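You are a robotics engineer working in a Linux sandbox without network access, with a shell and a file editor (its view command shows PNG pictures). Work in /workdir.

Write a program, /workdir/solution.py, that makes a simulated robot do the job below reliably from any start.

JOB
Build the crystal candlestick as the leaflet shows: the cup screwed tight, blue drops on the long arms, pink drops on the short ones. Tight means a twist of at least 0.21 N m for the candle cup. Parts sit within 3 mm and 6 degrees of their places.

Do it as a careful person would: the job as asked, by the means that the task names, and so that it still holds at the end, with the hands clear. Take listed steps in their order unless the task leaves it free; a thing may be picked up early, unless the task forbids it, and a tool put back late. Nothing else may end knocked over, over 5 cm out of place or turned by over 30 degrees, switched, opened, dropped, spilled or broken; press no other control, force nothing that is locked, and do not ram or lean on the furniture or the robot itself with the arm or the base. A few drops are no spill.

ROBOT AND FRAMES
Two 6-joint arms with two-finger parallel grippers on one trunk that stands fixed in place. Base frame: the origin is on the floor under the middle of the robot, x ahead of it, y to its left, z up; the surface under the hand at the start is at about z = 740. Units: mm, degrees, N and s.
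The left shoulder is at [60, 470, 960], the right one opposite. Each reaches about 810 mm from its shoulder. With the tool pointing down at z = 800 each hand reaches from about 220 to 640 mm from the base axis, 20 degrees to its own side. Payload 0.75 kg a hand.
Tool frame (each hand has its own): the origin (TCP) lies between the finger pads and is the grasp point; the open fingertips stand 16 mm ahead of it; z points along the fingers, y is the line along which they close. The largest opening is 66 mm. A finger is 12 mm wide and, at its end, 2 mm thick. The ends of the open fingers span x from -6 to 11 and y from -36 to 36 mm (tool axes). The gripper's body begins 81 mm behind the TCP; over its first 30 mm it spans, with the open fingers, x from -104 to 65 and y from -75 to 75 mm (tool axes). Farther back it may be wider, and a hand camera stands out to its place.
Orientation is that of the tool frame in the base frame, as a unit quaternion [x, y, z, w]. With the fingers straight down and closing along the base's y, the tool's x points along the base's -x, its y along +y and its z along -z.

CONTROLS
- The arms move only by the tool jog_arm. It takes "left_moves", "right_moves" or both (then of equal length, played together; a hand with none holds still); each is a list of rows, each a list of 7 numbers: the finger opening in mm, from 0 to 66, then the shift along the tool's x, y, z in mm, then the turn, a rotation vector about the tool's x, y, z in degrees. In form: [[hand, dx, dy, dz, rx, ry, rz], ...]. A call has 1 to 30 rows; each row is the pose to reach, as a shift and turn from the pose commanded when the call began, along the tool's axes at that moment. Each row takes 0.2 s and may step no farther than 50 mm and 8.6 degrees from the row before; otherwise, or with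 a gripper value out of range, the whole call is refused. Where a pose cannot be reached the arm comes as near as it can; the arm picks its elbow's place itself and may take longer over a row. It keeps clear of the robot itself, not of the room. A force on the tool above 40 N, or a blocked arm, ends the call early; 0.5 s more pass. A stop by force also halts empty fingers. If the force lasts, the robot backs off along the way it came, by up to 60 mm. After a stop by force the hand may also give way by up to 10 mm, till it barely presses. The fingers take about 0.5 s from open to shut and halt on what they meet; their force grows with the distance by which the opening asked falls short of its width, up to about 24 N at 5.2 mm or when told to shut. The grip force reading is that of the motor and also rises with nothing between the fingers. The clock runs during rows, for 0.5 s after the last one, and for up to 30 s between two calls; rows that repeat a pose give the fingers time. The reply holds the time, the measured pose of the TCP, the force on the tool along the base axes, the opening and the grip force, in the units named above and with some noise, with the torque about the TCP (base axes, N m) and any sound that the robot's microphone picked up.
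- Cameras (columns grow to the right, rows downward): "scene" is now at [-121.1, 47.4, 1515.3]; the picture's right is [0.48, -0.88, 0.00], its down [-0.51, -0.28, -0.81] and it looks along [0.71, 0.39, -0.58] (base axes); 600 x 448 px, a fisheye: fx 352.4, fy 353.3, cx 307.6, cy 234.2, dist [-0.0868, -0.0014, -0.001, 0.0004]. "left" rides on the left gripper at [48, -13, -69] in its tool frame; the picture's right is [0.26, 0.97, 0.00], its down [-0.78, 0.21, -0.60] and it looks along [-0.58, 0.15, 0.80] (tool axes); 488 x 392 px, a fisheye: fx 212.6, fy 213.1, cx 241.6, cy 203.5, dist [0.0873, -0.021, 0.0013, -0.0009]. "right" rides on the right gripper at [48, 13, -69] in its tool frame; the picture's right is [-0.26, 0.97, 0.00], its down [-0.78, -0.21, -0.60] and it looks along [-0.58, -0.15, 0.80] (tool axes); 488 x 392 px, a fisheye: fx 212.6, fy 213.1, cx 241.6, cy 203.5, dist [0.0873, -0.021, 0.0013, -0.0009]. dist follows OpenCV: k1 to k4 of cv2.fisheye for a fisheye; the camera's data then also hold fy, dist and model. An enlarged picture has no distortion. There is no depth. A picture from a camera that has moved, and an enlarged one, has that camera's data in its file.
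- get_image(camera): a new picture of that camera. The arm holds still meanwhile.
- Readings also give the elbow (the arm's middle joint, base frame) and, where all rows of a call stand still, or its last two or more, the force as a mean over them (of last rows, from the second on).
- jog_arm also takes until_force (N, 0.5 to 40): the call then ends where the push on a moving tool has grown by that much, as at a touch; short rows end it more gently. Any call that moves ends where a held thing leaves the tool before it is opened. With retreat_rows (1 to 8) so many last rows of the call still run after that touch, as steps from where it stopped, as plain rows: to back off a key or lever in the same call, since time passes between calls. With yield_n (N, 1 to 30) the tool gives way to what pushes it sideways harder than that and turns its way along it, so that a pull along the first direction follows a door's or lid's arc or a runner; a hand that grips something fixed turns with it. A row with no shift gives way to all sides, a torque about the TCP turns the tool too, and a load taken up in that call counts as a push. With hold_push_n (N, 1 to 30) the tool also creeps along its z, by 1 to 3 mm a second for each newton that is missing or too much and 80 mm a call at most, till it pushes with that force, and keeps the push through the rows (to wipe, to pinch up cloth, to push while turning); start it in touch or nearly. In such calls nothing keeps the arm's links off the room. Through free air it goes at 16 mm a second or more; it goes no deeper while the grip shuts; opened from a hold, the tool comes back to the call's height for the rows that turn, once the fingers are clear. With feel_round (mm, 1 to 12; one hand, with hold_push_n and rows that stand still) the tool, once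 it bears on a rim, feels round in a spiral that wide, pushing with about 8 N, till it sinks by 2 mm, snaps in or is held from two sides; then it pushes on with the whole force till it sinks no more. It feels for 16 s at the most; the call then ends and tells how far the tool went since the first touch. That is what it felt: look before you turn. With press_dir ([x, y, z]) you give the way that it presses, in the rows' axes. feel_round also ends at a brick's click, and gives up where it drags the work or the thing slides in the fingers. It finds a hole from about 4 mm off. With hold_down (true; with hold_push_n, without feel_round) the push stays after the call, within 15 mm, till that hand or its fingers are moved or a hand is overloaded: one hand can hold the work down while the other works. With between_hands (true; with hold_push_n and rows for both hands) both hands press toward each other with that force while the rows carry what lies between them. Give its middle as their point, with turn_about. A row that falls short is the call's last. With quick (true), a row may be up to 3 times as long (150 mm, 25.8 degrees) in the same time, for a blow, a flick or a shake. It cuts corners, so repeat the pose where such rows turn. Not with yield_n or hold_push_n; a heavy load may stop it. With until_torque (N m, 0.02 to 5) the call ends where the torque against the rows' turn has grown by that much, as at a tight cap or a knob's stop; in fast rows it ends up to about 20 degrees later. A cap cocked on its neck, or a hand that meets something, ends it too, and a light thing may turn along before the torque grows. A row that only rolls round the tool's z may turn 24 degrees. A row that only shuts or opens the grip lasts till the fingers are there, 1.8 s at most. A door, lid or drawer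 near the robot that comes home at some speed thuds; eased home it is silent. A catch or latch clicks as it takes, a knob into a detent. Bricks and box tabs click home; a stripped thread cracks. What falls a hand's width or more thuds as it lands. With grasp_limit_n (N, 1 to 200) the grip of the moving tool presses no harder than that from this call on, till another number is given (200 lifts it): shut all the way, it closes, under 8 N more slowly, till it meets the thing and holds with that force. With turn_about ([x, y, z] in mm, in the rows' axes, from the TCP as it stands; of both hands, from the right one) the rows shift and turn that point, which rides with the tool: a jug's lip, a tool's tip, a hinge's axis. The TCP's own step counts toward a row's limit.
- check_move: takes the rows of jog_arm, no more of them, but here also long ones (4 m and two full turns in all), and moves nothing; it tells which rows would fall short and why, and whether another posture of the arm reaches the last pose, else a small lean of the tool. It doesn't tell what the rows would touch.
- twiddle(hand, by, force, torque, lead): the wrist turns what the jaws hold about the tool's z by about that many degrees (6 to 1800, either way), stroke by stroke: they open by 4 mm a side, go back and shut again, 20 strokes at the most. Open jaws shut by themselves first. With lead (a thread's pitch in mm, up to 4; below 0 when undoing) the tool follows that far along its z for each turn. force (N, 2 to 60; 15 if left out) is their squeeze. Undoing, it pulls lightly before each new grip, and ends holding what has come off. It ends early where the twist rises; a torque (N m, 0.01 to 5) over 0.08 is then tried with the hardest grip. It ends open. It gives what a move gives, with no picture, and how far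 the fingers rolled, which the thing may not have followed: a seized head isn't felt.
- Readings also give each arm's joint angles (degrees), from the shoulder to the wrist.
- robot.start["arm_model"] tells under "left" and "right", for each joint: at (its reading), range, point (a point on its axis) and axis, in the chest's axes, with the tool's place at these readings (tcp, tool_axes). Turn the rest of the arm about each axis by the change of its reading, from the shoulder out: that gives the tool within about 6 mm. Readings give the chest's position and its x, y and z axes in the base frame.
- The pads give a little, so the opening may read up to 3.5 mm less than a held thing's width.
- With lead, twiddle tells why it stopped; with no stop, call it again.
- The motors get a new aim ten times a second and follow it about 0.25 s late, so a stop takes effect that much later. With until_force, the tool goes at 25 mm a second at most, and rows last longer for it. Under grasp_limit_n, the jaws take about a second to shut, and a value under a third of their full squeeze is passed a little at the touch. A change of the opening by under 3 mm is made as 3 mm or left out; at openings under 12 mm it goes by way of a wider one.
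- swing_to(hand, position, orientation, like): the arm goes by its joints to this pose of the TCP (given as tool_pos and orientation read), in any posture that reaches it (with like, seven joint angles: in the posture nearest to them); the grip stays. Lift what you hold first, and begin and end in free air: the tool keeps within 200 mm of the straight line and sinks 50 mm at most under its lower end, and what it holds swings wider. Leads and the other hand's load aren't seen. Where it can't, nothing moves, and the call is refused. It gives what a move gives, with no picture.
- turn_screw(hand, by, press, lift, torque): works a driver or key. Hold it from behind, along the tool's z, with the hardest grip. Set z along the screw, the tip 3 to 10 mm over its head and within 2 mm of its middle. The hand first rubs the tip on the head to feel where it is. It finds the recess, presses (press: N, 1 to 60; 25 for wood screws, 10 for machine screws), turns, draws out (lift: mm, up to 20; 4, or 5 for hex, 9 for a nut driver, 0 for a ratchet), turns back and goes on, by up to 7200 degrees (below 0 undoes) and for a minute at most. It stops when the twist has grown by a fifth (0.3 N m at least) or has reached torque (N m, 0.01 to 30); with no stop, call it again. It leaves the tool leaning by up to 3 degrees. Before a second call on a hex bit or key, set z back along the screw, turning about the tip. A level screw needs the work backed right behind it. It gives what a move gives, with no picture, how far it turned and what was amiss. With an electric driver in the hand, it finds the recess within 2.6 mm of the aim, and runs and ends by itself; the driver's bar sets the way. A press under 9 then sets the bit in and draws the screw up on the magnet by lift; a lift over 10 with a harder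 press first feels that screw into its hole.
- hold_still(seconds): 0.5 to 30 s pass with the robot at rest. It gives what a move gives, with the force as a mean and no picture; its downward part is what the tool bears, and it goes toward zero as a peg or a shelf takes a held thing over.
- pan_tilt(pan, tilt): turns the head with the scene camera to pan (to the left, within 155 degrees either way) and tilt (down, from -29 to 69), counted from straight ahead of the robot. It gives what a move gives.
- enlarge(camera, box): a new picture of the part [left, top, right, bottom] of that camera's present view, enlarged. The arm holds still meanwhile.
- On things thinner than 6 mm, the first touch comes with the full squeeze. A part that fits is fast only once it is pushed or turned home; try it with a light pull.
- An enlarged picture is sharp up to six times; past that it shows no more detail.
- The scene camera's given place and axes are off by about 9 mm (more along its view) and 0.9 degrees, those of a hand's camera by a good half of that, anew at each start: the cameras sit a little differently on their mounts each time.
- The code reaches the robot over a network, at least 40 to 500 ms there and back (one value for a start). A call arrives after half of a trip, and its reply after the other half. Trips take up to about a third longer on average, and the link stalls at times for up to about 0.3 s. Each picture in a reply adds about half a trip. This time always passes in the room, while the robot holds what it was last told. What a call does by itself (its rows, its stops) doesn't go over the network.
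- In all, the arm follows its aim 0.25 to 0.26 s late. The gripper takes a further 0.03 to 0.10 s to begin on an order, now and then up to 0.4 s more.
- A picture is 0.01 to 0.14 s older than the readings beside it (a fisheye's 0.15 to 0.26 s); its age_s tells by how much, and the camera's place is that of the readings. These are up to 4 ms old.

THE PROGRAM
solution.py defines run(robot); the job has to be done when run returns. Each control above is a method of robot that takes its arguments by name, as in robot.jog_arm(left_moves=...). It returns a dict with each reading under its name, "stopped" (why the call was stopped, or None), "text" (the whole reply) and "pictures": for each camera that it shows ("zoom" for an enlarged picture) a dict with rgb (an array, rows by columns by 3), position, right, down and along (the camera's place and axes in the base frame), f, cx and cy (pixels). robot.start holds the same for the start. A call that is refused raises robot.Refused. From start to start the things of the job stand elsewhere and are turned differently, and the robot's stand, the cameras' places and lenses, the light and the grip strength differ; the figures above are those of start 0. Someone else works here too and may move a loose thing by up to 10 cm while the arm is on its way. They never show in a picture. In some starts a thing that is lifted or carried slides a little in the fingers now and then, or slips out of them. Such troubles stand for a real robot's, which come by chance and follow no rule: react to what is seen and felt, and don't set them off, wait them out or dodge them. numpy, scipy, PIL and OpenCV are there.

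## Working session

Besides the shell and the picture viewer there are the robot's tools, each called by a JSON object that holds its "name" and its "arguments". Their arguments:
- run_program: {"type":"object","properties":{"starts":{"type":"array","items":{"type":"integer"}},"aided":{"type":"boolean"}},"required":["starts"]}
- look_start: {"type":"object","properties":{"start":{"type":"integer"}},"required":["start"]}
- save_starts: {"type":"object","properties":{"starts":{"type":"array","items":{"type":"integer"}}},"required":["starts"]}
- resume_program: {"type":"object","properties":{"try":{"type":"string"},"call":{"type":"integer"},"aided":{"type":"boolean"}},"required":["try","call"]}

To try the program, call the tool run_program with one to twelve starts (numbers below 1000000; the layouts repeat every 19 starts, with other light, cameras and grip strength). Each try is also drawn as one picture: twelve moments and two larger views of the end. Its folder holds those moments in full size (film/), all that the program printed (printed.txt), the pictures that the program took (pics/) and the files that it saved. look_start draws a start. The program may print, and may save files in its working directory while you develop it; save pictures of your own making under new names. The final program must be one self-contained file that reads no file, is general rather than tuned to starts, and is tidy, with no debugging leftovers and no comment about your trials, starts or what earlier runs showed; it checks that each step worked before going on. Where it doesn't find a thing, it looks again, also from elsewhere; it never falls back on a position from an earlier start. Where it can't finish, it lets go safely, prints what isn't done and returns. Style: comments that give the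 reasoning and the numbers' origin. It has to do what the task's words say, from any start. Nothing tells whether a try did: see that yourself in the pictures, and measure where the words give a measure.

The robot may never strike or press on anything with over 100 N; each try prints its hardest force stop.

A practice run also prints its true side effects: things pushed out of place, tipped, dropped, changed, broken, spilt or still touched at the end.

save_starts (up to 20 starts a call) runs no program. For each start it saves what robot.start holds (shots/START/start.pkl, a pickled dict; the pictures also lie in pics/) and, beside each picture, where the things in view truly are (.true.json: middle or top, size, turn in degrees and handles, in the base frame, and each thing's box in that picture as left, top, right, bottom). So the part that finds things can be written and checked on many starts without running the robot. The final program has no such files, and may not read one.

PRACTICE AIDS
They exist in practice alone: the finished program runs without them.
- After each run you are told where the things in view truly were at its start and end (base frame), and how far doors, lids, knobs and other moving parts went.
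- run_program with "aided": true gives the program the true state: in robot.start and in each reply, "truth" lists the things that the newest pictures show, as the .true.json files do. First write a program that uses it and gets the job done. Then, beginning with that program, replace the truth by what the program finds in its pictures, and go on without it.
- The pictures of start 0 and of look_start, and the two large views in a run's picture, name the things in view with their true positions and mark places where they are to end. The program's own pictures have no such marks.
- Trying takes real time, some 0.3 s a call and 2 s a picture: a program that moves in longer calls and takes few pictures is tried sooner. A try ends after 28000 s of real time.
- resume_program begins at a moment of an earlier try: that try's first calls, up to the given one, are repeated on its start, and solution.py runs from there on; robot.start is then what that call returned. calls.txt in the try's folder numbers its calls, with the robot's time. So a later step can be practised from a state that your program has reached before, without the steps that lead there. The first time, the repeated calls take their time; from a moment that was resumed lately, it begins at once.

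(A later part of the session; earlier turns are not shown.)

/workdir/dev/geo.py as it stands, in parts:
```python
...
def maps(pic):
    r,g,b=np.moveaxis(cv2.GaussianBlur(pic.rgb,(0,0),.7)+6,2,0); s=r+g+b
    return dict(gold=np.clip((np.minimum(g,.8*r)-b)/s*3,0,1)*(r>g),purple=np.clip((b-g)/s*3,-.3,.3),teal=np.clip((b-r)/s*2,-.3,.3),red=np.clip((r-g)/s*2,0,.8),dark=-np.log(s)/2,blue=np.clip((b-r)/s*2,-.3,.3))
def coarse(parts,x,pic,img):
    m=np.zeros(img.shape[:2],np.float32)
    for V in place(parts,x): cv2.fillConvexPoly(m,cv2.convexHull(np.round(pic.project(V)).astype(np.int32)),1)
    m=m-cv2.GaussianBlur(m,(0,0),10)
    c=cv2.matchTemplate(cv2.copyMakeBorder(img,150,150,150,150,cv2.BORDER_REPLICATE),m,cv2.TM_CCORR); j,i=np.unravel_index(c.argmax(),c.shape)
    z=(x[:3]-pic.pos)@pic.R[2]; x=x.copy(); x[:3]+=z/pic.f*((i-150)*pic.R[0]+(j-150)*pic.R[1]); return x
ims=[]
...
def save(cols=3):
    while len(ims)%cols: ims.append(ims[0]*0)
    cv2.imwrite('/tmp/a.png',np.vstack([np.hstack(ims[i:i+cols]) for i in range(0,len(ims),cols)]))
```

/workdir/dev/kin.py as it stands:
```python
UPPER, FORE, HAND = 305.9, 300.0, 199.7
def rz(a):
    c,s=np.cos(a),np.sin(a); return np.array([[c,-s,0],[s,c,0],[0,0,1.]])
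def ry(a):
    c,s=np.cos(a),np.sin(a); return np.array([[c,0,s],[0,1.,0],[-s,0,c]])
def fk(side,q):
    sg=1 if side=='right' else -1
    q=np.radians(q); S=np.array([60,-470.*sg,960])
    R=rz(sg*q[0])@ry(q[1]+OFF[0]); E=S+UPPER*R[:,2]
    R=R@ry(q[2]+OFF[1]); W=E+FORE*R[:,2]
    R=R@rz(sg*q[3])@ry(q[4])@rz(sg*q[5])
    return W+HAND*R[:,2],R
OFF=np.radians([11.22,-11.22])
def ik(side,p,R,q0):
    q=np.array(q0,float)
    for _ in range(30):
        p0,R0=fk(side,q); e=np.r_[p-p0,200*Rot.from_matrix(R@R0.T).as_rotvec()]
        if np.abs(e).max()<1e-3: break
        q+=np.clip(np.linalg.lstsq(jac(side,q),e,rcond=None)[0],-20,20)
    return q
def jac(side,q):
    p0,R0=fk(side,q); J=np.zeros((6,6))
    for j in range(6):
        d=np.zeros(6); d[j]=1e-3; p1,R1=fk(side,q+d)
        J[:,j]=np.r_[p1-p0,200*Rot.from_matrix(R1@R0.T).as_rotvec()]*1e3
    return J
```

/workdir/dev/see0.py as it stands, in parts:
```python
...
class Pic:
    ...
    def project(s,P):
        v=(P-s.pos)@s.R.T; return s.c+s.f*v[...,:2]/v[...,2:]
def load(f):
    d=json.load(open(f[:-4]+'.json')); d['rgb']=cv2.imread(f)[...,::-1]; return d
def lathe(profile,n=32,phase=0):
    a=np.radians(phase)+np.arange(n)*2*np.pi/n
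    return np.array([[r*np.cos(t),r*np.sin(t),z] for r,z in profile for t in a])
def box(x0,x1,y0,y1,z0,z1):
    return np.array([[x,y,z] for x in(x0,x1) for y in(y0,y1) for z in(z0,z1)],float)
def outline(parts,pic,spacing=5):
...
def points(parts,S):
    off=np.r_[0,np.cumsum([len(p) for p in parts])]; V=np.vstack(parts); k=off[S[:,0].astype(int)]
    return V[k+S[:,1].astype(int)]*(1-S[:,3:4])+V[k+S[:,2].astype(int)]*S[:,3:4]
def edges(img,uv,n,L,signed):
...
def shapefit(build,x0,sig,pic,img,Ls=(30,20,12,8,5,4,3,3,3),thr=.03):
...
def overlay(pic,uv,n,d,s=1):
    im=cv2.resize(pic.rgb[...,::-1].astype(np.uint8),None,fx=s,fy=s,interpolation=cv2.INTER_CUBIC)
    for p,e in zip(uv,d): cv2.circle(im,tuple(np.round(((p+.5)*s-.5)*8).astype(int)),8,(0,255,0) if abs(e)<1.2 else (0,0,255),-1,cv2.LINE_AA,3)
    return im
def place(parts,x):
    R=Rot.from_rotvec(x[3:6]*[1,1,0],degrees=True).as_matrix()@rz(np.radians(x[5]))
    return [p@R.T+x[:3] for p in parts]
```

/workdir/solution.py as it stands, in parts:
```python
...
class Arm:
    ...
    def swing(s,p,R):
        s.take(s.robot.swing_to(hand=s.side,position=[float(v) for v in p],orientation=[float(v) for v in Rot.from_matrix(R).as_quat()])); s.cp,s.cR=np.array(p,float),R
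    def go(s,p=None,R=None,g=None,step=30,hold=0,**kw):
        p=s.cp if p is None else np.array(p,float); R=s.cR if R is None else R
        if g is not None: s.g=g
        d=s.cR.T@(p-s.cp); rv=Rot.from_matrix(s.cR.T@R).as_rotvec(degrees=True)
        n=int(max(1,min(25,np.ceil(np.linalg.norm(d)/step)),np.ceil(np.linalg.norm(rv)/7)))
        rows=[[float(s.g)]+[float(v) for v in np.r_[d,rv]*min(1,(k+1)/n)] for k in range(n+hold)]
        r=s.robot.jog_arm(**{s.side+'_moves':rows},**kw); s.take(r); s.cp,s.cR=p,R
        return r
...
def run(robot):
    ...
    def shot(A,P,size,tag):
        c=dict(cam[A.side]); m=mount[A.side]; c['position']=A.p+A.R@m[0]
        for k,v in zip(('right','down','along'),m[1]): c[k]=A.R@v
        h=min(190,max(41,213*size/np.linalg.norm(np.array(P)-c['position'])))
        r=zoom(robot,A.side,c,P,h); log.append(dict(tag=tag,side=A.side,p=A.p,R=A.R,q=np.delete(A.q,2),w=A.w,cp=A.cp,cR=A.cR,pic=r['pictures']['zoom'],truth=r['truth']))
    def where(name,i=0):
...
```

{"name": "run_program", "arguments": {"starts": [0], "aided": true}}

```text
start 0: the program crashed; ended at 132 s after 122 calls; force stops 0; side effects: none; picture: runs/008_start0/film.png
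truly, at the start (base frame, mm): candlestick foot middle [538.0, -27.0, 817.0], turned 3.0 degrees; round stem bead middle [622.0, 87.0, 761.0], turned 54.0 degrees; long stem bead middle [372.0, -216.0, 768.0], turned 149.0 degrees; hook crown middle [496.0, 295.0, 748.0], turned 131.0 degrees; candle middle [405.0, 39.0, 775.0], turned 180.0 degrees; long prism drop middle [497.0, -128.0, 789.0], turned -1.0 degrees; long prism drop middle [543.0, -128.0, 789.0], turned -1.0 degrees; long prism drop middle [589.0, -129.0, 789.0], turned -1.0 degrees; long prism drop middle [635.0, -130.0, 789.0], turned -1.0 degrees; short prism drop middle [458.0, -205.0, 778.0], turned -9.0 degrees; short prism drop middle [504.0, -212.0, 778.0], turned -9.0 degrees; short prism drop middle [549.0, -219.0, 778.0], turned -9.0 degrees; short prism drop middle [595.0, -226.0, 778.0], turned -9.0 degrees; candle cup middle [462.0, 65.0, 755.0], turned -160.0 degrees; drop holder middle [527.0, -215.0, 753.0], turned -99.0 degrees; drop holder middle [566.0, -129.0, 753.0], turned -91.0 degrees
truly, at the end (base frame, mm): candlestick foot middle [538.0, -27.0, 817.0], turned 3.0 degrees; round stem bead middle [622.0, 87.0, 761.0], turned 54.0 degrees; long stem bead middle [372.0, -216.0, 768.0], turned 149.0 degrees; hook crown middle [496.0, 295.0, 748.0], turned 131.0 degrees; candle middle [405.0, 39.0, 775.0], turned 180.0 degrees; long prism drop middle [497.0, -128.0, 789.0], turned -1.0 degrees; long prism drop middle [543.0, -128.0, 789.0], turned -1.0 degrees; long prism drop middle [589.0, -129.0, 789.0], turned -1.0 degrees; long prism drop middle [635.0, -130.0, 789.0], turned -1.0 degrees; short prism drop middle [458.0, -205.0, 778.0], turned -9.0 degrees; short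 prism drop middle [504.0, -212.0, 778.0], turned -9.0 degrees; short prism drop middle [549.0, -219.0, 778.0], turned -9.0 degrees; short prism drop middle [595.0, -226.0, 778.0], turned -9.0 degrees; candle cup middle [462.0, 65.0, 755.0], turned -160.0 degrees; drop holder middle [566.0, -129.0, 753.0], turned -91.0 degrees; leaflet middle [808.0, -49.0, 873.0], turned -96.0 degrees
Traceback (most recent call last):
  File "solution.py", line 102, in run
    for el,az in((22,-30),(35,-10),(45,-45),(30,-50)): view(L,[622,87,761],175,el,az,42,'round')
                                                       ~~~~^^^^^^^^^^^^^^^^^^^^^^^^^^^^^^^^^^^^^
  File "solution.py", line 92, in view
    if zs: A.go(A.cp+[0,0,max(0,zs-A.cp[2])]); A.swing([p[0],p[1],max(zs,p[2])],Rm)
                                               ~~~~~~~^^^^^^^^^^^^^^^^^^^^^^^^^^^^^
  File "solution.py", line 17, in swing
    s.take(s.robot.swing_to(hand=s.side,position=[float(v) for v in p],orientation=[float(v) for v in Rot.from_matrix(R).as_quat()])); s.cp,s.cR=np.array(p,float),R
           ~~~~~~~~~~~~~~~~^^^^^^^^^^^^^^^^^^^^^^^^^^^^^^^^^^^^^^^^^^^^^^^^^^^^^^^^^^^^^^^^^^^^^^^^^^^^^^^^^^^^^^^^^^^^^^^^^^^^^^^^^
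Refused: it found no way there; nothing moved
```

```bash
cd /workdir; python3 - <<'E'
s=open('solution.py').read()
s=s.replace("        if zs: A.go(A.cp+[0,0,max(0,zs-A.cp[2])]); A.swing([p[0],p[1],max(zs,p[2])],Rm)\n","""        if zs:
            A.go(A.cp+[0,0,max(0,zs-A.cp[2])])
            try: A.swing([p[0],p[1],max(zs,p[2])],Rm)
            except robot.Refused as e: print(tag,e); return
""").replace("zs=1000","zs=950").replace("truth=r['truth']))","truth=r['truth'])); pickle.dump(log,open('log.pkl','wb'))")
open('solution.py','w').write(s)
E
```

```text
(no output)
```

{"name": "run_program", "arguments": {"starts": [0], "aided": true}}

```text
start 0: the program ran to its end; ended at 200 s after 188 calls; force stops 0; side effects: none; picture: runs/009_start0/film.png
truly, at the start (base frame, mm): candlestick foot middle [538.0, -27.0, 817.0], turned 3.0 degrees; round stem bead middle [622.0, 87.0, 761.0], turned 54.0 degrees; long stem bead middle [372.0, -216.0, 768.0], turned 149.0 degrees; hook crown middle [496.0, 295.0, 748.0], turned 131.0 degrees; candle middle [405.0, 39.0, 775.0], turned 180.0 degrees; long prism drop middle [497.0, -128.0, 789.0], turned -1.0 degrees; long prism drop middle [543.0, -128.0, 789.0], turned -1.0 degrees; long prism drop middle [589.0, -129.0, 789.0], turned -1.0 degrees; long prism drop middle [635.0, -130.0, 789.0], turned -1.0 degrees; short prism drop middle [458.0, -205.0, 778.0], turned -9.0 degrees; short prism drop middle [504.0, -212.0, 778.0], turned -9.0 degrees; short prism drop middle [549.0, -219.0, 778.0], turned -9.0 degrees; short prism drop middle [595.0, -226.0, 778.0], turned -9.0 degrees; candle cup middle [462.0, 65.0, 755.0], turned -160.0 degrees; drop holder middle [527.0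, -215.0, 753.0], turned -99.0 degrees; drop holder middle [566.0, -129.0, 753.0], turned -91.0 degrees
truly, at the end (base frame, mm): candlestick foot middle [538.0, -27.0, 817.0], turned 3.0 degrees; round stem bead middle [622.0, 87.0, 761.0], turned 54.0 degrees; long stem bead middle [372.0, -216.0, 768.0], turned 149.0 degrees; hook crown middle [496.0, 295.0, 748.0], turned 131.0 degrees; candle middle [405.0, 39.0, 775.0], turned 180.0 degrees; long prism drop middle [497.0, -128.0, 789.0], turned -1.0 degrees; long prism drop middle [543.0, -128.0, 789.0], turned -1.0 degrees; long prism drop middle [589.0, -129.0, 789.0], turned -1.0 degrees; long prism drop middle [635.0, -130.0, 789.0], turned -1.0 degrees; short prism drop middle [458.0, -205.0, 778.0], turned -9.0 degrees; short prism drop middle [504.0, -212.0, 778.0], turned -9.0 degrees; short prism drop middle [549.0, -219.0, 778.0], turned -9.0 degrees; short prism drop middle [595.0, -226.0, 778.0], turned -9.0 degrees; candle cup middle [462.0, 65.0, 755.0], turned -160.0 degrees; drop holder middle [527.0, -215.0, 753.0], turned -99.0 degrees; drop holder middle [566.0, -129.0, 753.0], turned -91.0 degrees
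round it found no way there; nothing moved
```

```bash
cd /workdir; cat > /tmp/g2.py <<'E'
exec(open('/workdir/dev/geo.py').read())
log=pickle.load(open('/workdir/runs/009_start0/log.pkl','rb'))
print([l['tag'] for l in log][40:])
def crown():
    P=[lathe([(11.5,0),(11.5,15.3),(10.8,16)])]
    for k in range(8):
        l=84 if k%2==0 else 62
        P+=[b@rz(k*np.pi/4).T for b in(box(5,l,-1.4,1.4,0,3),box(l-3,l,-1.4,1.4,3,8),box(l-16,l-13,-1.4,1.4,3,7))]
    return P
C=crown(); out=[]
for l in log:
    if l['tag']!='crown': continue
    pic=Pic(l['pic']); img=maps(pic)['gold']; x0=np.array([496,295,740,0,0,131.])
    x=coarse(C,x0,pic,img)
    x,uv,n,d,sd=shapefit(lambda x:place(C,x),x,[10,10,10,4,4,8],pic,img,Ls=(15,10,6,4,3,2))
    # true camera = E * read camera
    Ro=Rot.from_rotvec(x[3:6]*[1,1,0],degrees=True).as_matrix()@rz(np.radians(x[5])); E=rz(np.radians(131))@Ro.T
    cam=E@(pic.pos-x[:3])+x0[:3]; tcp=E@(l['p']-x[:3])+x0[:3]
    print(l['q'].round(0),(tcp-l['p']).round(1),Rot.from_matrix(E).as_rotvec(degrees=True).round(1),(abs(d)<1.2).mean().round(2))
    out.append((l['q'],l['p'],l['R'],pic.pos,pic.R,cam,pic.R@E.T,(abs(d)<1.2).mean(),l['cp'],l['cR']))
pickle.dump(out,open('/tmp/err.pkl','wb'))
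E
python3 /tmp/g2.py
```

```text
['crown', 'crown', 'round', 'round', 'round', 'foot', 'stem', 'foot', 'stem', 'fing', 'fing', 'fing', 'fing', 'fing', 'fing', 'drop', 'holder', 'drop', 'holder', 'drop', 'holder', 'drop', 'holder', 'x', 'long', 'long', 'long', 'long']
[ 31.  13. 112.  -3.  52.  39.] [-0.9  1.2 -0.1] [ 3.   1.  -2.2] 0.87
[ 21.  22.  90.  -4.  83. -16.] [-1.9  0.4  4.5] [ 4.2  1.3 -1.1] 0.87
[ 21.  16.  98.  -2.  76. -10.] [-3.4  2.9  1.3] [ 3.4  0.7 -1.6] 0.95
[ 38.  -2. 145. -40.  20.  67.] [ 1.5  0.4 -1.7] [ 3.2  0.  -1.7] 0.71
[ 32.   4. 128.  -9.  39.  33.] [-2.4  1.9  1.3] [ 2.7  1.3 -2.1] 0.81
[ 10.   7. 118.   6.  51. -44.] [-5.2  1.4  0.3] [ 3.   1.7 -2.2] 0.95
[  3.  -4. 136.  18.  37. -52.] [-6.5 -1.5  1.1] [ 2.4  2.8 -2.6] 0.9
[ 17. -13. 138.   4.  41. -12.] [-6.7  2.5  0.8] [ 2.8  1.9 -2.1] 0.87
[22. 21. 88.  3. 86. 12.] [-3.6  2.8  0.2] [ 3.1  0.6 -1.6] 0.92
[ -1.  -4. 130.  15.  47. -59.] [-5.7 -0.   0.1] [ 2.3  2.7 -2.5] 0.93
[  9.   5. 115.   4.  57. -45.] [-5.1  2.   0.1] [ 3.   1.6 -2. ] 0.97
[ 23.   6. 104.   0.  77.   5.] [-2.9  2.2  0.9] [ 3.5  0.9 -1.5] 0.95
[ 21.  -3. 146.   3.  13.  -5.] [-10.4  -1.   -0.4] [ 2.5  1.7 -2.5] 0.76
[ 32. -13. 150. -17.  22.  32.] [-0.8  1.9 -3.6] [ 2.9  0.8 -2.2] 0.75
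[ 14.   2. 115.   1.  64. -28.] [-4.5  4.3  0.1] [ 2.8  1.4 -1.8] 0.96
[ 21.  -1. 122.   0.  56.  -4.] [-4.4  4.2  2.7] [ 3.   1.8 -2. ] 0.9
[ 41.  -4. 139. -23.  32.  56.] [ 1.5  1.8 -1.2] [ 3.1  0.3 -1.8] 0.74
[ 17.  10. 101.  -4.  76. -29.] [-2.4  4.5  1.4] [ 3.2  1.3 -1.5] 0.96
[ -5.   1. 129.  22.  44. -75.] [-8.4 -0.3 -2.3] [ 1.5  2.2 -2.8] 0.92
[24. 18. 95.  4. 78. 24.] [-2.7  0.8  0. ] [ 3.5  0.9 -1.7] 0.97
[ -1.   7. 122.  17.  47. -72.] [-6.6 -0.3  2. ] [ 2.7  2.5 -2.5] 0.92
[ 26.  15. 104.   2.  66.  23.] [-2.3  0.9 -0.3] [ 3.4  0.9 -2. ] 0.93
[ 28. -10. 140.  -7.  34.  18.] [-2.5  1.6 -1.8] [ 3.1  1.2 -2. ] 0.8
[ 21.  22.  88.  -7.  84. -27.] [-0.8 -0.4  5. ] [ 4.5  1.4 -0.9] 0.79
[ 18.  19. 102.  -2.  63. -26.] [-3.   3.   0.6] [ 3.1  1.1 -2. ] 0.94
[ 32.  32.  66.   6.  80. 116.] [ 3.3 -0.7 -0.4] [ 3.   0.6 -1.2] 0.95
[ 14.  24.  90.  -6.  68. -75.] [-2.8  3.8  0.5] [ 3.3  0.7 -1.1] 0.95
[  16.   34.   74.   -5.   69. -121.] [2.  2.6 1.4] [ 3.6  0.9 -1.3] 0.67
[ 15.  21.  96.  -4.  67. -56.] [-2.   3.9  1.1] [ 3.3  1.3 -1.6] 0.89
[  13.   44.   54.   -0.   82. -140.] [1.5 2.7 2. ] [ 3.3  0.6 -0.9] 0.84
[ 31.   9. 106.   1.  68.  40.] [-2.4  3.4  4. ] [ 2.7  1.1 -2. ] 0.9
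[ 18.  12. 102.  -3.  74. -24.] [-2.8  4.2  1.2] [ 3.3  1.2 -1.6] 0.97
[ 14.  19.  99.  -3.  65. -50.] [-1.9  4.7  0.8] [ 2.9  1.3 -1.8] 0.88
[ 11.  25.  92.  -1.  64. -80.] [-2.6  4.1 -0.2] [ 2.9  1.1 -1.6] 0.96
[30. 24. 92.  5. 66. 71.] [-0.   0.1  1.4] [ 2.5  1.  -1.8] 0.92
[ 17.  13. 103.  -2.  69. -28.] [-3.1  3.9  1. ] [ 3.1  1.2 -1.7] 0.97
```

```bash
cd /workdir; cat > /tmp/g3.py <<'E'
exec(open('/workdir/dev/geo.py').read())
from scipy.optimize import least_squares
out=[o for o in pickle.load(open('/tmp/err.pkl','rb')) if o[7]>.7]
T=np.array([496,295,748.])
Q=[ik('left',o[1],o[2],o[0]) for o in out]; QC=[ik('left',o[8],o[9],o[0]) for o in out]
rv=lambda v:Rot.from_rotvec(v,degrees=True).as_matrix()
def res(x,use):
    x=x*use; r=[]
    for o,q,qc in zip(out,Q,QC):
        mp,mR=o[2].T@(o[3]-o[1]),o[2].T@o[4].T
        Jz=jac('left',q)[2]/10
        p,R=fk('left',q+x[:6]+x[24:30]*-Jz+x[30:36]*(q-qc))
        R=rv(x[18:21])@R; p=p+x[21:24]
        p=rv(x[12:15])@(p-[60,470,960])+[60,470,960]+x[15:18]; R=rv(x[12:15])@R
        cp=p+R@(mp+x[6:9]); cR=R@rv(x[9:12])@mR
        a=cR.T@(T-cp); b=o[6]@(T-o[5])
        r.append(np.r_[a-b,Rot.from_matrix(cR@o[6]).as_rotvec(degrees=True)*3])
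    return np.array(r)
G=dict(joint=range(6),mount=range(6,12),base=range(12,18),wrot=range(18,24),sag=range(24,30),play=range(30,36))
for names in (['mount'],['mount','joint'],['mount','base'],['mount','wrot'],['mount','joint','sag'],['mount','joint','base'],['mount','joint','wrot'],['mount','joint','sag','base'],['mount','joint','sag','base','play']):
    use=np.zeros(36)
    for n in names: use[list(G[n])]=1
    idx=np.nonzero(use)[0]
    def full(y):
        x=np.zeros(36); x[idx]=y; return x
    y=least_squares(lambda y:np.r_[res(full(y),use).ravel(),y*.1],np.zeros(len(idx)),loss='soft_l1',max_nfev=12).x; x=full(y); r=res(x,use)
    print(names,'rms',(1.48*np.median(abs(r),0)/[1,1,1,3,3,3]).round(2)); print('    ',{n:x[list(G[n])].round(1).tolist() for n in names})
E
time python3 /tmp/g3.py
```

```text
['mount'] rms [7.05 5.39 1.59 1.31 1.81 0.75]
     {'mount': [2.1, 0.3, -1.9, -1.2, 2.5, 1.8]}
['mount', 'joint'] rms [1.17 1.03 0.96 0.31 0.22 0.09]
     {'mount': [0.1, -4.2, -2.9, -0.1, 0.6, -3.0], 'joint': [0.8, 0.9, -0.8, -2.6, 1.9, -2.8]}
['mount', 'base'] rms [5.03 4.83 1.46 0.41 0.32 0.3 ]
     {'mount': [2.6, -5.5, 6.4, 0.5, 0.2, -0.9], 'base': [3.3, 0.9, -2.7, 9.9, 15.6, 20.1]}
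['mount', 'wrot'] rms [1.83 1.35 0.87 0.44 0.29 0.3 ]
     {'mount': [1.5, -2.7, -1.0, 0.5, 0.1, -2.5], 'wrot': [3.3, 1.1, -4.3, -0.6, 2.4, -0.0]}
['mount', 'joint', 'sag'] rms [0.67 0.39 1.09 0.26 0.31 0.1 ]
     {'mount': [1.0, -2.9, -1.8, -0.1, 0.5, -1.1], 'joint': [0.8, 1.6, -0.4, -2.6, 2.0, -0.9], 'sag': [-0.0, -1.1, -1.4, -0.6, 2.4, 0.0]}
['mount', 'joint', 'base'] rms [0.27 0.26 1.19 0.31 0.27 0.09]
     {'mount': [2.2, -2.9, -4.1, -0.1, 0.6, -0.1], 'joint': [0.5, 0.7, 0.2, -2.6, 1.7, 0.3], 'base': [-0.2, -0.7, -0.5, 6.4, -0.3, -2.7]}
['mount', 'joint', 'wrot'] rms [0.27 0.31 1.24 0.34 0.25 0.08]
     {'mount': [2.2, -2.8, -3.8, -0.1, 0.5, -0.4], 'joint': [0.9, 0.1, 0.3, -2.5, 1.9, 0.2], 'wrot': [0.0, -0.3, -0.4, 7.0, -1.7, -1.3]}
['mount', 'joint', 'sag', 'base'] rms [0.26 0.29 1.18 0.3  0.26 0.1 ]
     {'mount': [2.2, -2.6, -1.6, -0.1, 0.6, -0.0], 'joint': [0.5, 1.0, 0.3, -2.6, 1.7, 0.4], 'sag': [0.0, -0.2, -0.6, 1.4, 1.4, 0.0], 'base': [-0.2, -0.7, -0.5, 5.4, -0.2, 0.6]}
['mount', 'joint', 'sag', 'base', 'play'] rms [0.22 0.31 1.14 0.33 0.28 0.11]
     {'mount': [2.2, -2.6, -1.6, -0.1, 0.5, 0.0], 'joint': [0.5, 1.0, 0.4, -2.6, 1.6, 0.5], 'sag': [-0.0, -0.2, -0.8, 1.2, 1.6, 0.0], 'base': [-0.2, -0.6, -0.5, 5.5, -0.2, 0.8], 'play': [-0.0, -0.0, -0.0, 0.0, -0.1, 0.1]}
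real	0m41.259s
user	0m41.364s
sys	0m0.052s
```

```bash
cd /workdir
python3 - <<'E'
exec(open('/workdir/dev/geo.py').read())
log=pickle.load(open('/workdir/runs/009_start0/log.pkl','rb'))
F=[l for l in log if l['tag']=='fing']
for l in F[0:5:2]+F[6:11:2]:
    pic=Pic(l['pic']); im=np.clip(255*(pic.rgb[...,::-1]/200)**.55,0,255).astype(np.uint8).copy()
    for sg in(-1,1):
        for x,z in((-6,16),(6,16),(0,0),(-6,0),(6,0)):
            u=pic.project(l['p']+l['R']@[x,sg*l['w']/2,z]); cv2.circle(im,tuple(u.round().astype(int)),2,(0,0,255) if z else (0,255,0),-1)
    cv2.putText(im,str(l['w']),(5,15),0,.5,(255,0,0)); ims.append(im)
save()
E
```

```text
(no output)
```

View /tmp/a.png

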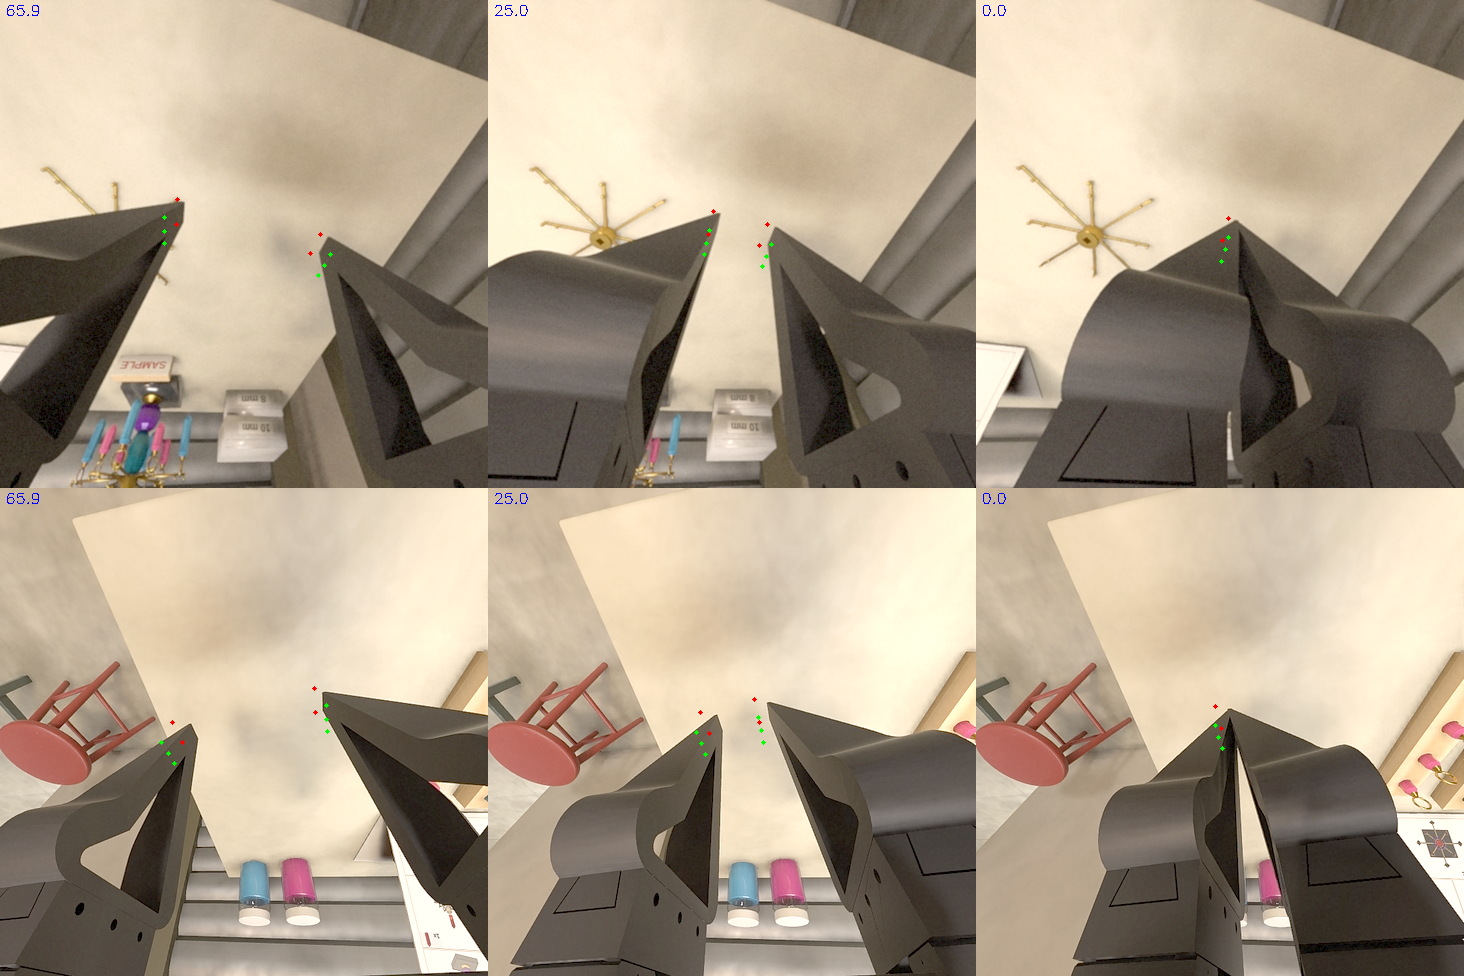

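```bash
cd /workdir; cat >> dev/geo.py <<'E'
def multifit(views,x0,sig,Ls,thr=.03):
    # views: (build, pic, img, keep)
    x=np.array(x0,float); sig=np.array(sig,float); I=np.eye(len(x))
    for L in Ls:
        JJ,DD,GG,O=[],[],[],[]
        for build,pic,img,keep in views:
            parts=build(x); S=outline(parts,pic)
            if keep: S=S[keep(points(parts,S))]
            uv=pic.project(points(parts,S)); n=S[:,4:]; d,g=edges(img,uv,n,L,1)
            JJ.append(np.stack([((pic.project(points(build(x+I[i]*1e-3),S))-uv)*n).sum(1)*1e3 for i in range(len(x))],1)); DD.append(d); GG.append(g); O.append((pic,uv,n,d))
        J,d,g=np.vstack(JJ),np.concatenate(DD),np.concatenate(GG); dx=0*x
        for it in range(6):
            r=d-J@dx; w=(g>thr)/(1+(r/(L/4))**2)**2/(L/3)**2
            H=J.T@(J*w[:,None])+np.diag(sig**-2); dx=np.linalg.solve(H,J.T@(w*d)-(x-x0)/sig**2)
        x+=dx
    print('inl',(abs(d)<1.2).mean().round(2),'mad',np.median(abs(d)).round(2))
    return x,O
E
cat > /tmp/g4.py <<'E'
exec(open('/workdir/dev/geo.py').read())
log=pickle.load(open('/workdir/runs/009_start0/log.pkl','rb'))
F=[l for l in log if l['tag']=='fing' and l['w']>5]
def fing(s,w):
    V=np.array([[-s[0],0,16],[s[0],0,16],[-s[0],s[1],16],[s[8],s[1],16],[-s[2],s[9],-25],[s[3],s[9],-25],[-s[4],s[5],-25],[s[6],s[7],-25]])+[0,w/2+s[10],0]
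    return [V,V*[1,-1,1]]
views=[]
for l in F:
    pic=Pic(l['pic']); o=11+6*(l['side']=='right')
    def build(x,l=l,o=o): return [(V@Rot.from_rotvec(x[o+3:o+6],degrees=True).as_matrix().T+x[o:o+3])@l['R'].T+l['p'] for V in fing(x,l['w'])]
    views.append((build,pic,-np.sqrt(pic.rgb.mean(2)+4)/8,lambda P,l=l:((P-l['p'])@l['R'])[:,2]>-15))
x0=np.r_[5,2,10,12,10,20,12,20,5,0,0,-2,2.6,2,0,0,0,0,4,2,0,0,0]
x,O=multifit(views,x0,np.r_[1,.3,5,5,5,8,5,8,.5,2,1,[3,3,3,.4,.4,.4]*2],(30,30,20,20,12,12,8,8,5,4,3,3,2,2)); print(x)
ims+=[overlay(*O[k])[150:400,60:460] for k in(0,2,3,5,7,8)]; save()
E
python3 /tmp/g4.py
```

```text
inl 1.0 mad 0.1
[ 4.99  1.97 19.06  9.62 10.   20.   13.27 19.67  4.72  3.87  0.03  1.29  3.28 -1.01 -0.06 -0.05 -0.12 -5.82  5.39  7.87  0.27  0.07  0.11]
```

```bash
cd /workdir; cat >> /tmp/g4.py <<'E'
sh=x[:11]
def undist(c,f=300):
    j,i=np.mgrid[:488,:488].astype(float); a,b=(i-244)/f,(j-244)/f; r=np.hypot(a,b)+1e-9; th=np.arctan(r); k=c['dist']
    td=th*(1+k[0]*th**2+k[1]*th**4+k[2]*th**6+k[3]*th**8)/r
    d=dict(c); d['rgb']=cv2.remap(c['rgb'],(c['cx']+c['f']*td*a).astype(np.float32),(c['cy']+c['fy']*td*b).astype(np.float32),cv2.INTER_CUBIC); d.update(f=f,cx=244,cy=244); return Pic(d)
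res={'left':[],'right':[]}
import io,contextlib
for i in range(19):
  s=pickle.load(open(f'/workdir/shots/{i}/start.pkl','rb'))
  for side in res:
    pic=undist(s['pictures'][side]); p=np.array(s[side+'_tool_pos']); R=Rot.from_quat(s[side+'_orientation']).as_matrix()
    build=lambda x:[(V@Rot.from_rotvec(x[3:6],degrees=True).as_matrix().T+x[:3])@R.T+p for V in fing(sh,s[side+'_grip_width'])]
    with contextlib.redirect_stdout(io.StringIO()): y,O=multifit([(build,pic,-np.sqrt(pic.rgb.mean(2)+4)/8,lambda P:((P-p)@R)[:,2]>-15)],np.zeros(6),[5,5,5,.4,.4,.4],(30,30,20,20,12,12,8,8,5,4,3,3,2,2))
    res[side].append(np.r_[y[:3],(abs(O[0][3])<1).mean()])
    if i==0: print(side,y,R.T@(np.array(s['pictures'][side]['position'])-p),s['pictures'][side]['f'])
  if i<4: print(R.T@(np.array(s['pictures'][side]['position'])-p),s['pictures'][side]['f'])
for side in res:
    r=np.array(res[side]); r=r[r[:,3]>.7]; print(side,len(r),'mean',r.mean(0),'sd',r.std(0))
E
python3 /tmp/g4.py
```

```text
inl 1.0 mad 0.1
[ 4.99  1.97 19.06  9.62 10.   20.   13.27 19.67  4.72  3.87  0.03  1.29  3.28 -1.01 -0.06 -0.05 -0.12 -5.82  5.39  7.87  0.27  0.07  0.11]
left [ 1.63  3.36 -1.78 -0.05 -0.07  0.11] [ 47.98 -11.36 -68.87] 212.6
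right [-5.37  5.13  7.66  0.23  0.1   0.03] [ 47.54  12.2  -69.15] 212.6
[ 47.54  12.2  -69.15] 212.6
[ 48.18  13.27 -69.31] 212.6
[ 47.38  13.01 -69.32] 212.6
[ 48.03  13.36 -69.18] 212.6
left 17 mean [ 3.59  0.23 -1.55  0.99] sd [3.18 2.45 3.97 0.02]
right 18 mean [ 1.87 -0.89  1.23  0.98] sd [5.   2.49 5.34 0.05]
```

View /tmp/a.png

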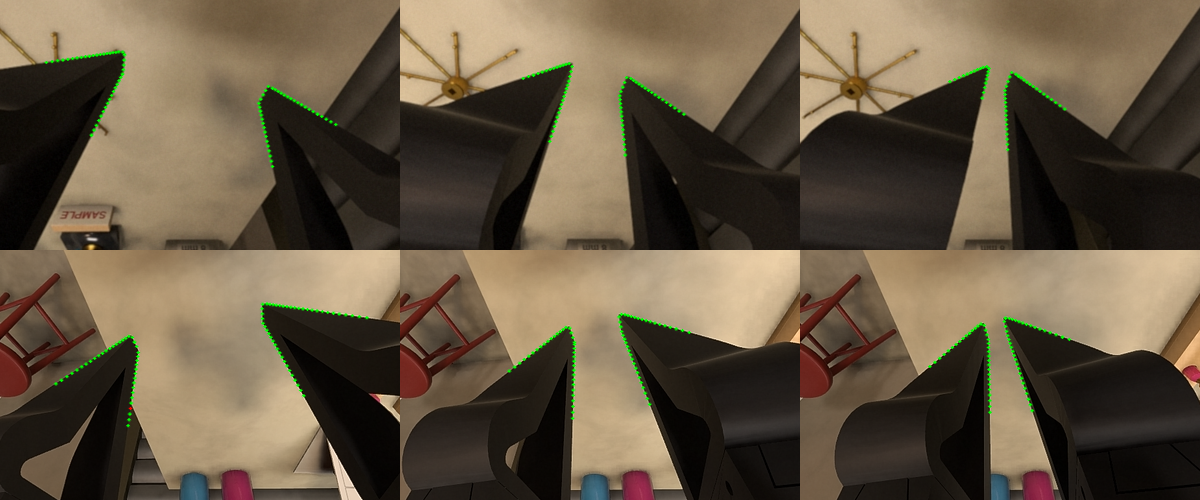

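```bash
cd /workdir
cat > /tmp/g5.py <<'E'
exec(open('/workdir/dev/geo.py').read())
log=pickle.load(open('/workdir/runs/009_start0/log.pkl','rb'))
def joint(tag,name,cls,mk,sh,shs,dz=0,idx=0,extra=[],yaw_add=0,Ls=(6,5,4,3,3,2,2),keep=None,L0=(30,20,12,8,5)):
    pics=[]; X=[]
    for l in log:
        if l['tag']==tag:
            t=[t for t in l['truth'] if t['name']==name][idx]; pics.append((Pic(l['pic']),np.r_[t['centre'][:2],t['foot_top_z'][0],0,0,t['yaw']+yaw_add],l['side']))
    pics+=[(Pic(load(D+f+'_zoom.png')),pics[0][1],pics[0][2]) for f in extra]
    views=[];n=len(sh)
    for k,(pic,x0,side) in enumerate(pics):
        img=cls(maps(pic)); P=mk(np.array(sh,float)); x0=x0+([0,0,0,-3,-.5,2] if side=='left' else [0,0,0,2.5,1.5,0])
        x=coarse(P,x0,pic,img); x=shapefit(lambda x:place(P,x),x,[10,10,10,1.5,1.5,3],pic,img,Ls=L0)[0]; X.append(x)
        views.append((lambda x,k=k:place(mk(x[:n]),x[n+6*k:n+6*k+6]),pic,np.sqrt(pic.rgb+4)/8,None))
    x,O=multifit(views,np.r_[sh,np.ravel(X)],np.r_[shs,[5,5,5,2,2,3]*len(X)],Ls); print(tag,x[:n]); print(x[n:].reshape(-1,6)-[p[1] for p in pics]); ims.extend(overlay(*o) for o in O[:2])
joint('round','round stem bead',lambda m:m['purple']+.5*m['dark'],lambda s:[lathe([(s[0],0),(s[1],s[2]),(24,s[3]),(s[4],s[5]),(s[6],s[7]),(s[8],42)],12)],[12,19,6,15,24,27,19,36,10],[2]*9,extra=['021'])
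for n in(10,12):
  joint('long','long stem bead',lambda m:m['teal']+.5*m['dark'],lambda s:[lathe([(s[0],0),(s[1],s[2]),(17,s[3]),(s[4],s[5]),(s[6],s[7]),(s[8],56)],n)],[9,13,8,22,17,34,13,48,8],[2]*9)
def drop(s,h=82):
    P=[lathe([(s[0],18),(s[0],h-s[2]),(s[3],h-s[4])],8),lathe([(s[3],h-s[4]),(s[5],h-19.5)])]
    a=np.arange(25)*np.pi/12; b=np.arange(8)*np.pi/4; w=s[1]
    T=[np.c_[w*np.sin(b),(10-w+w*np.cos(b))*np.cos(t),h-10+(10-w+w*np.cos(b))*np.sin(t)] for t in a]
    return P+[np.vstack(T[k:k+2]) for k in range(24)]
joint('drop','long prism drop',lambda m:m['gold']+2*m['blue'],drop,[7,1.1,30,4.2,26,1.8],[.02,.3,3,1,3,1],L0=(12,8,5))
save(4)
E
python3 /tmp/g5.py
```

```text
inl 0.81 mad 0.17
round [12.52 17.37  5.68 13.7  23.98 26.35 19.8  35.74 11.4 ]
[[10.3  -0.11  8.18 -3.2  -0.59  2.4 ]
 [ 6.54 -3.13  1.15 -3.56 -0.2   2.05]
 [11.77 -4.53  8.5  -2.99 -0.8   2.65]
 [10.51 -1.89  7.77 -3.21 -0.25  2.5 ]]
inl 0.83 mad 0.29
long [10.43 13.58  7.94 21.36 16.93 34.86 13.98 47.26  9.09]
[[18.54 -8.34 -4.17  1.09  2.63  3.55]
 [12.02 -9.31 -9.84  2.09  1.84  1.51]
 [ 7.04  7.06 -9.27  2.55  1.13 -3.72]
 [13.94  7.28 -1.59  0.38  2.9  -1.65]]
inl 0.8 mad 0.3
long [ 9.1  12.65  6.17 24.07 16.8  34.71 13.68 48.01  8.96]
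[[ 15.9   -8.69  -3.17   2.4    1.39  -0.12]
 [ 16.58 -10.2  -11.48   0.42  -0.25  -2.31]
 [  5.97   6.23  -9.56   1.11   2.93  -6.24]
 [ 12.28   5.77  -0.48   1.65   2.69  -0.28]]
inl 0.75 mad 0.51
drop [ 7.01  1.17 27.97  4.3  25.7   1.69]
[[ -5.54  -6.89   0.18   2.27  -1.02  -5.38]
 [  5.14   4.81  -7.62   2.68   2.24  -7.29]
 [  7.59   3.58  -2.73   1.43   3.73  -6.39]
 [  5.39   3.42 -12.26   3.72   2.53  -5.38]]
```

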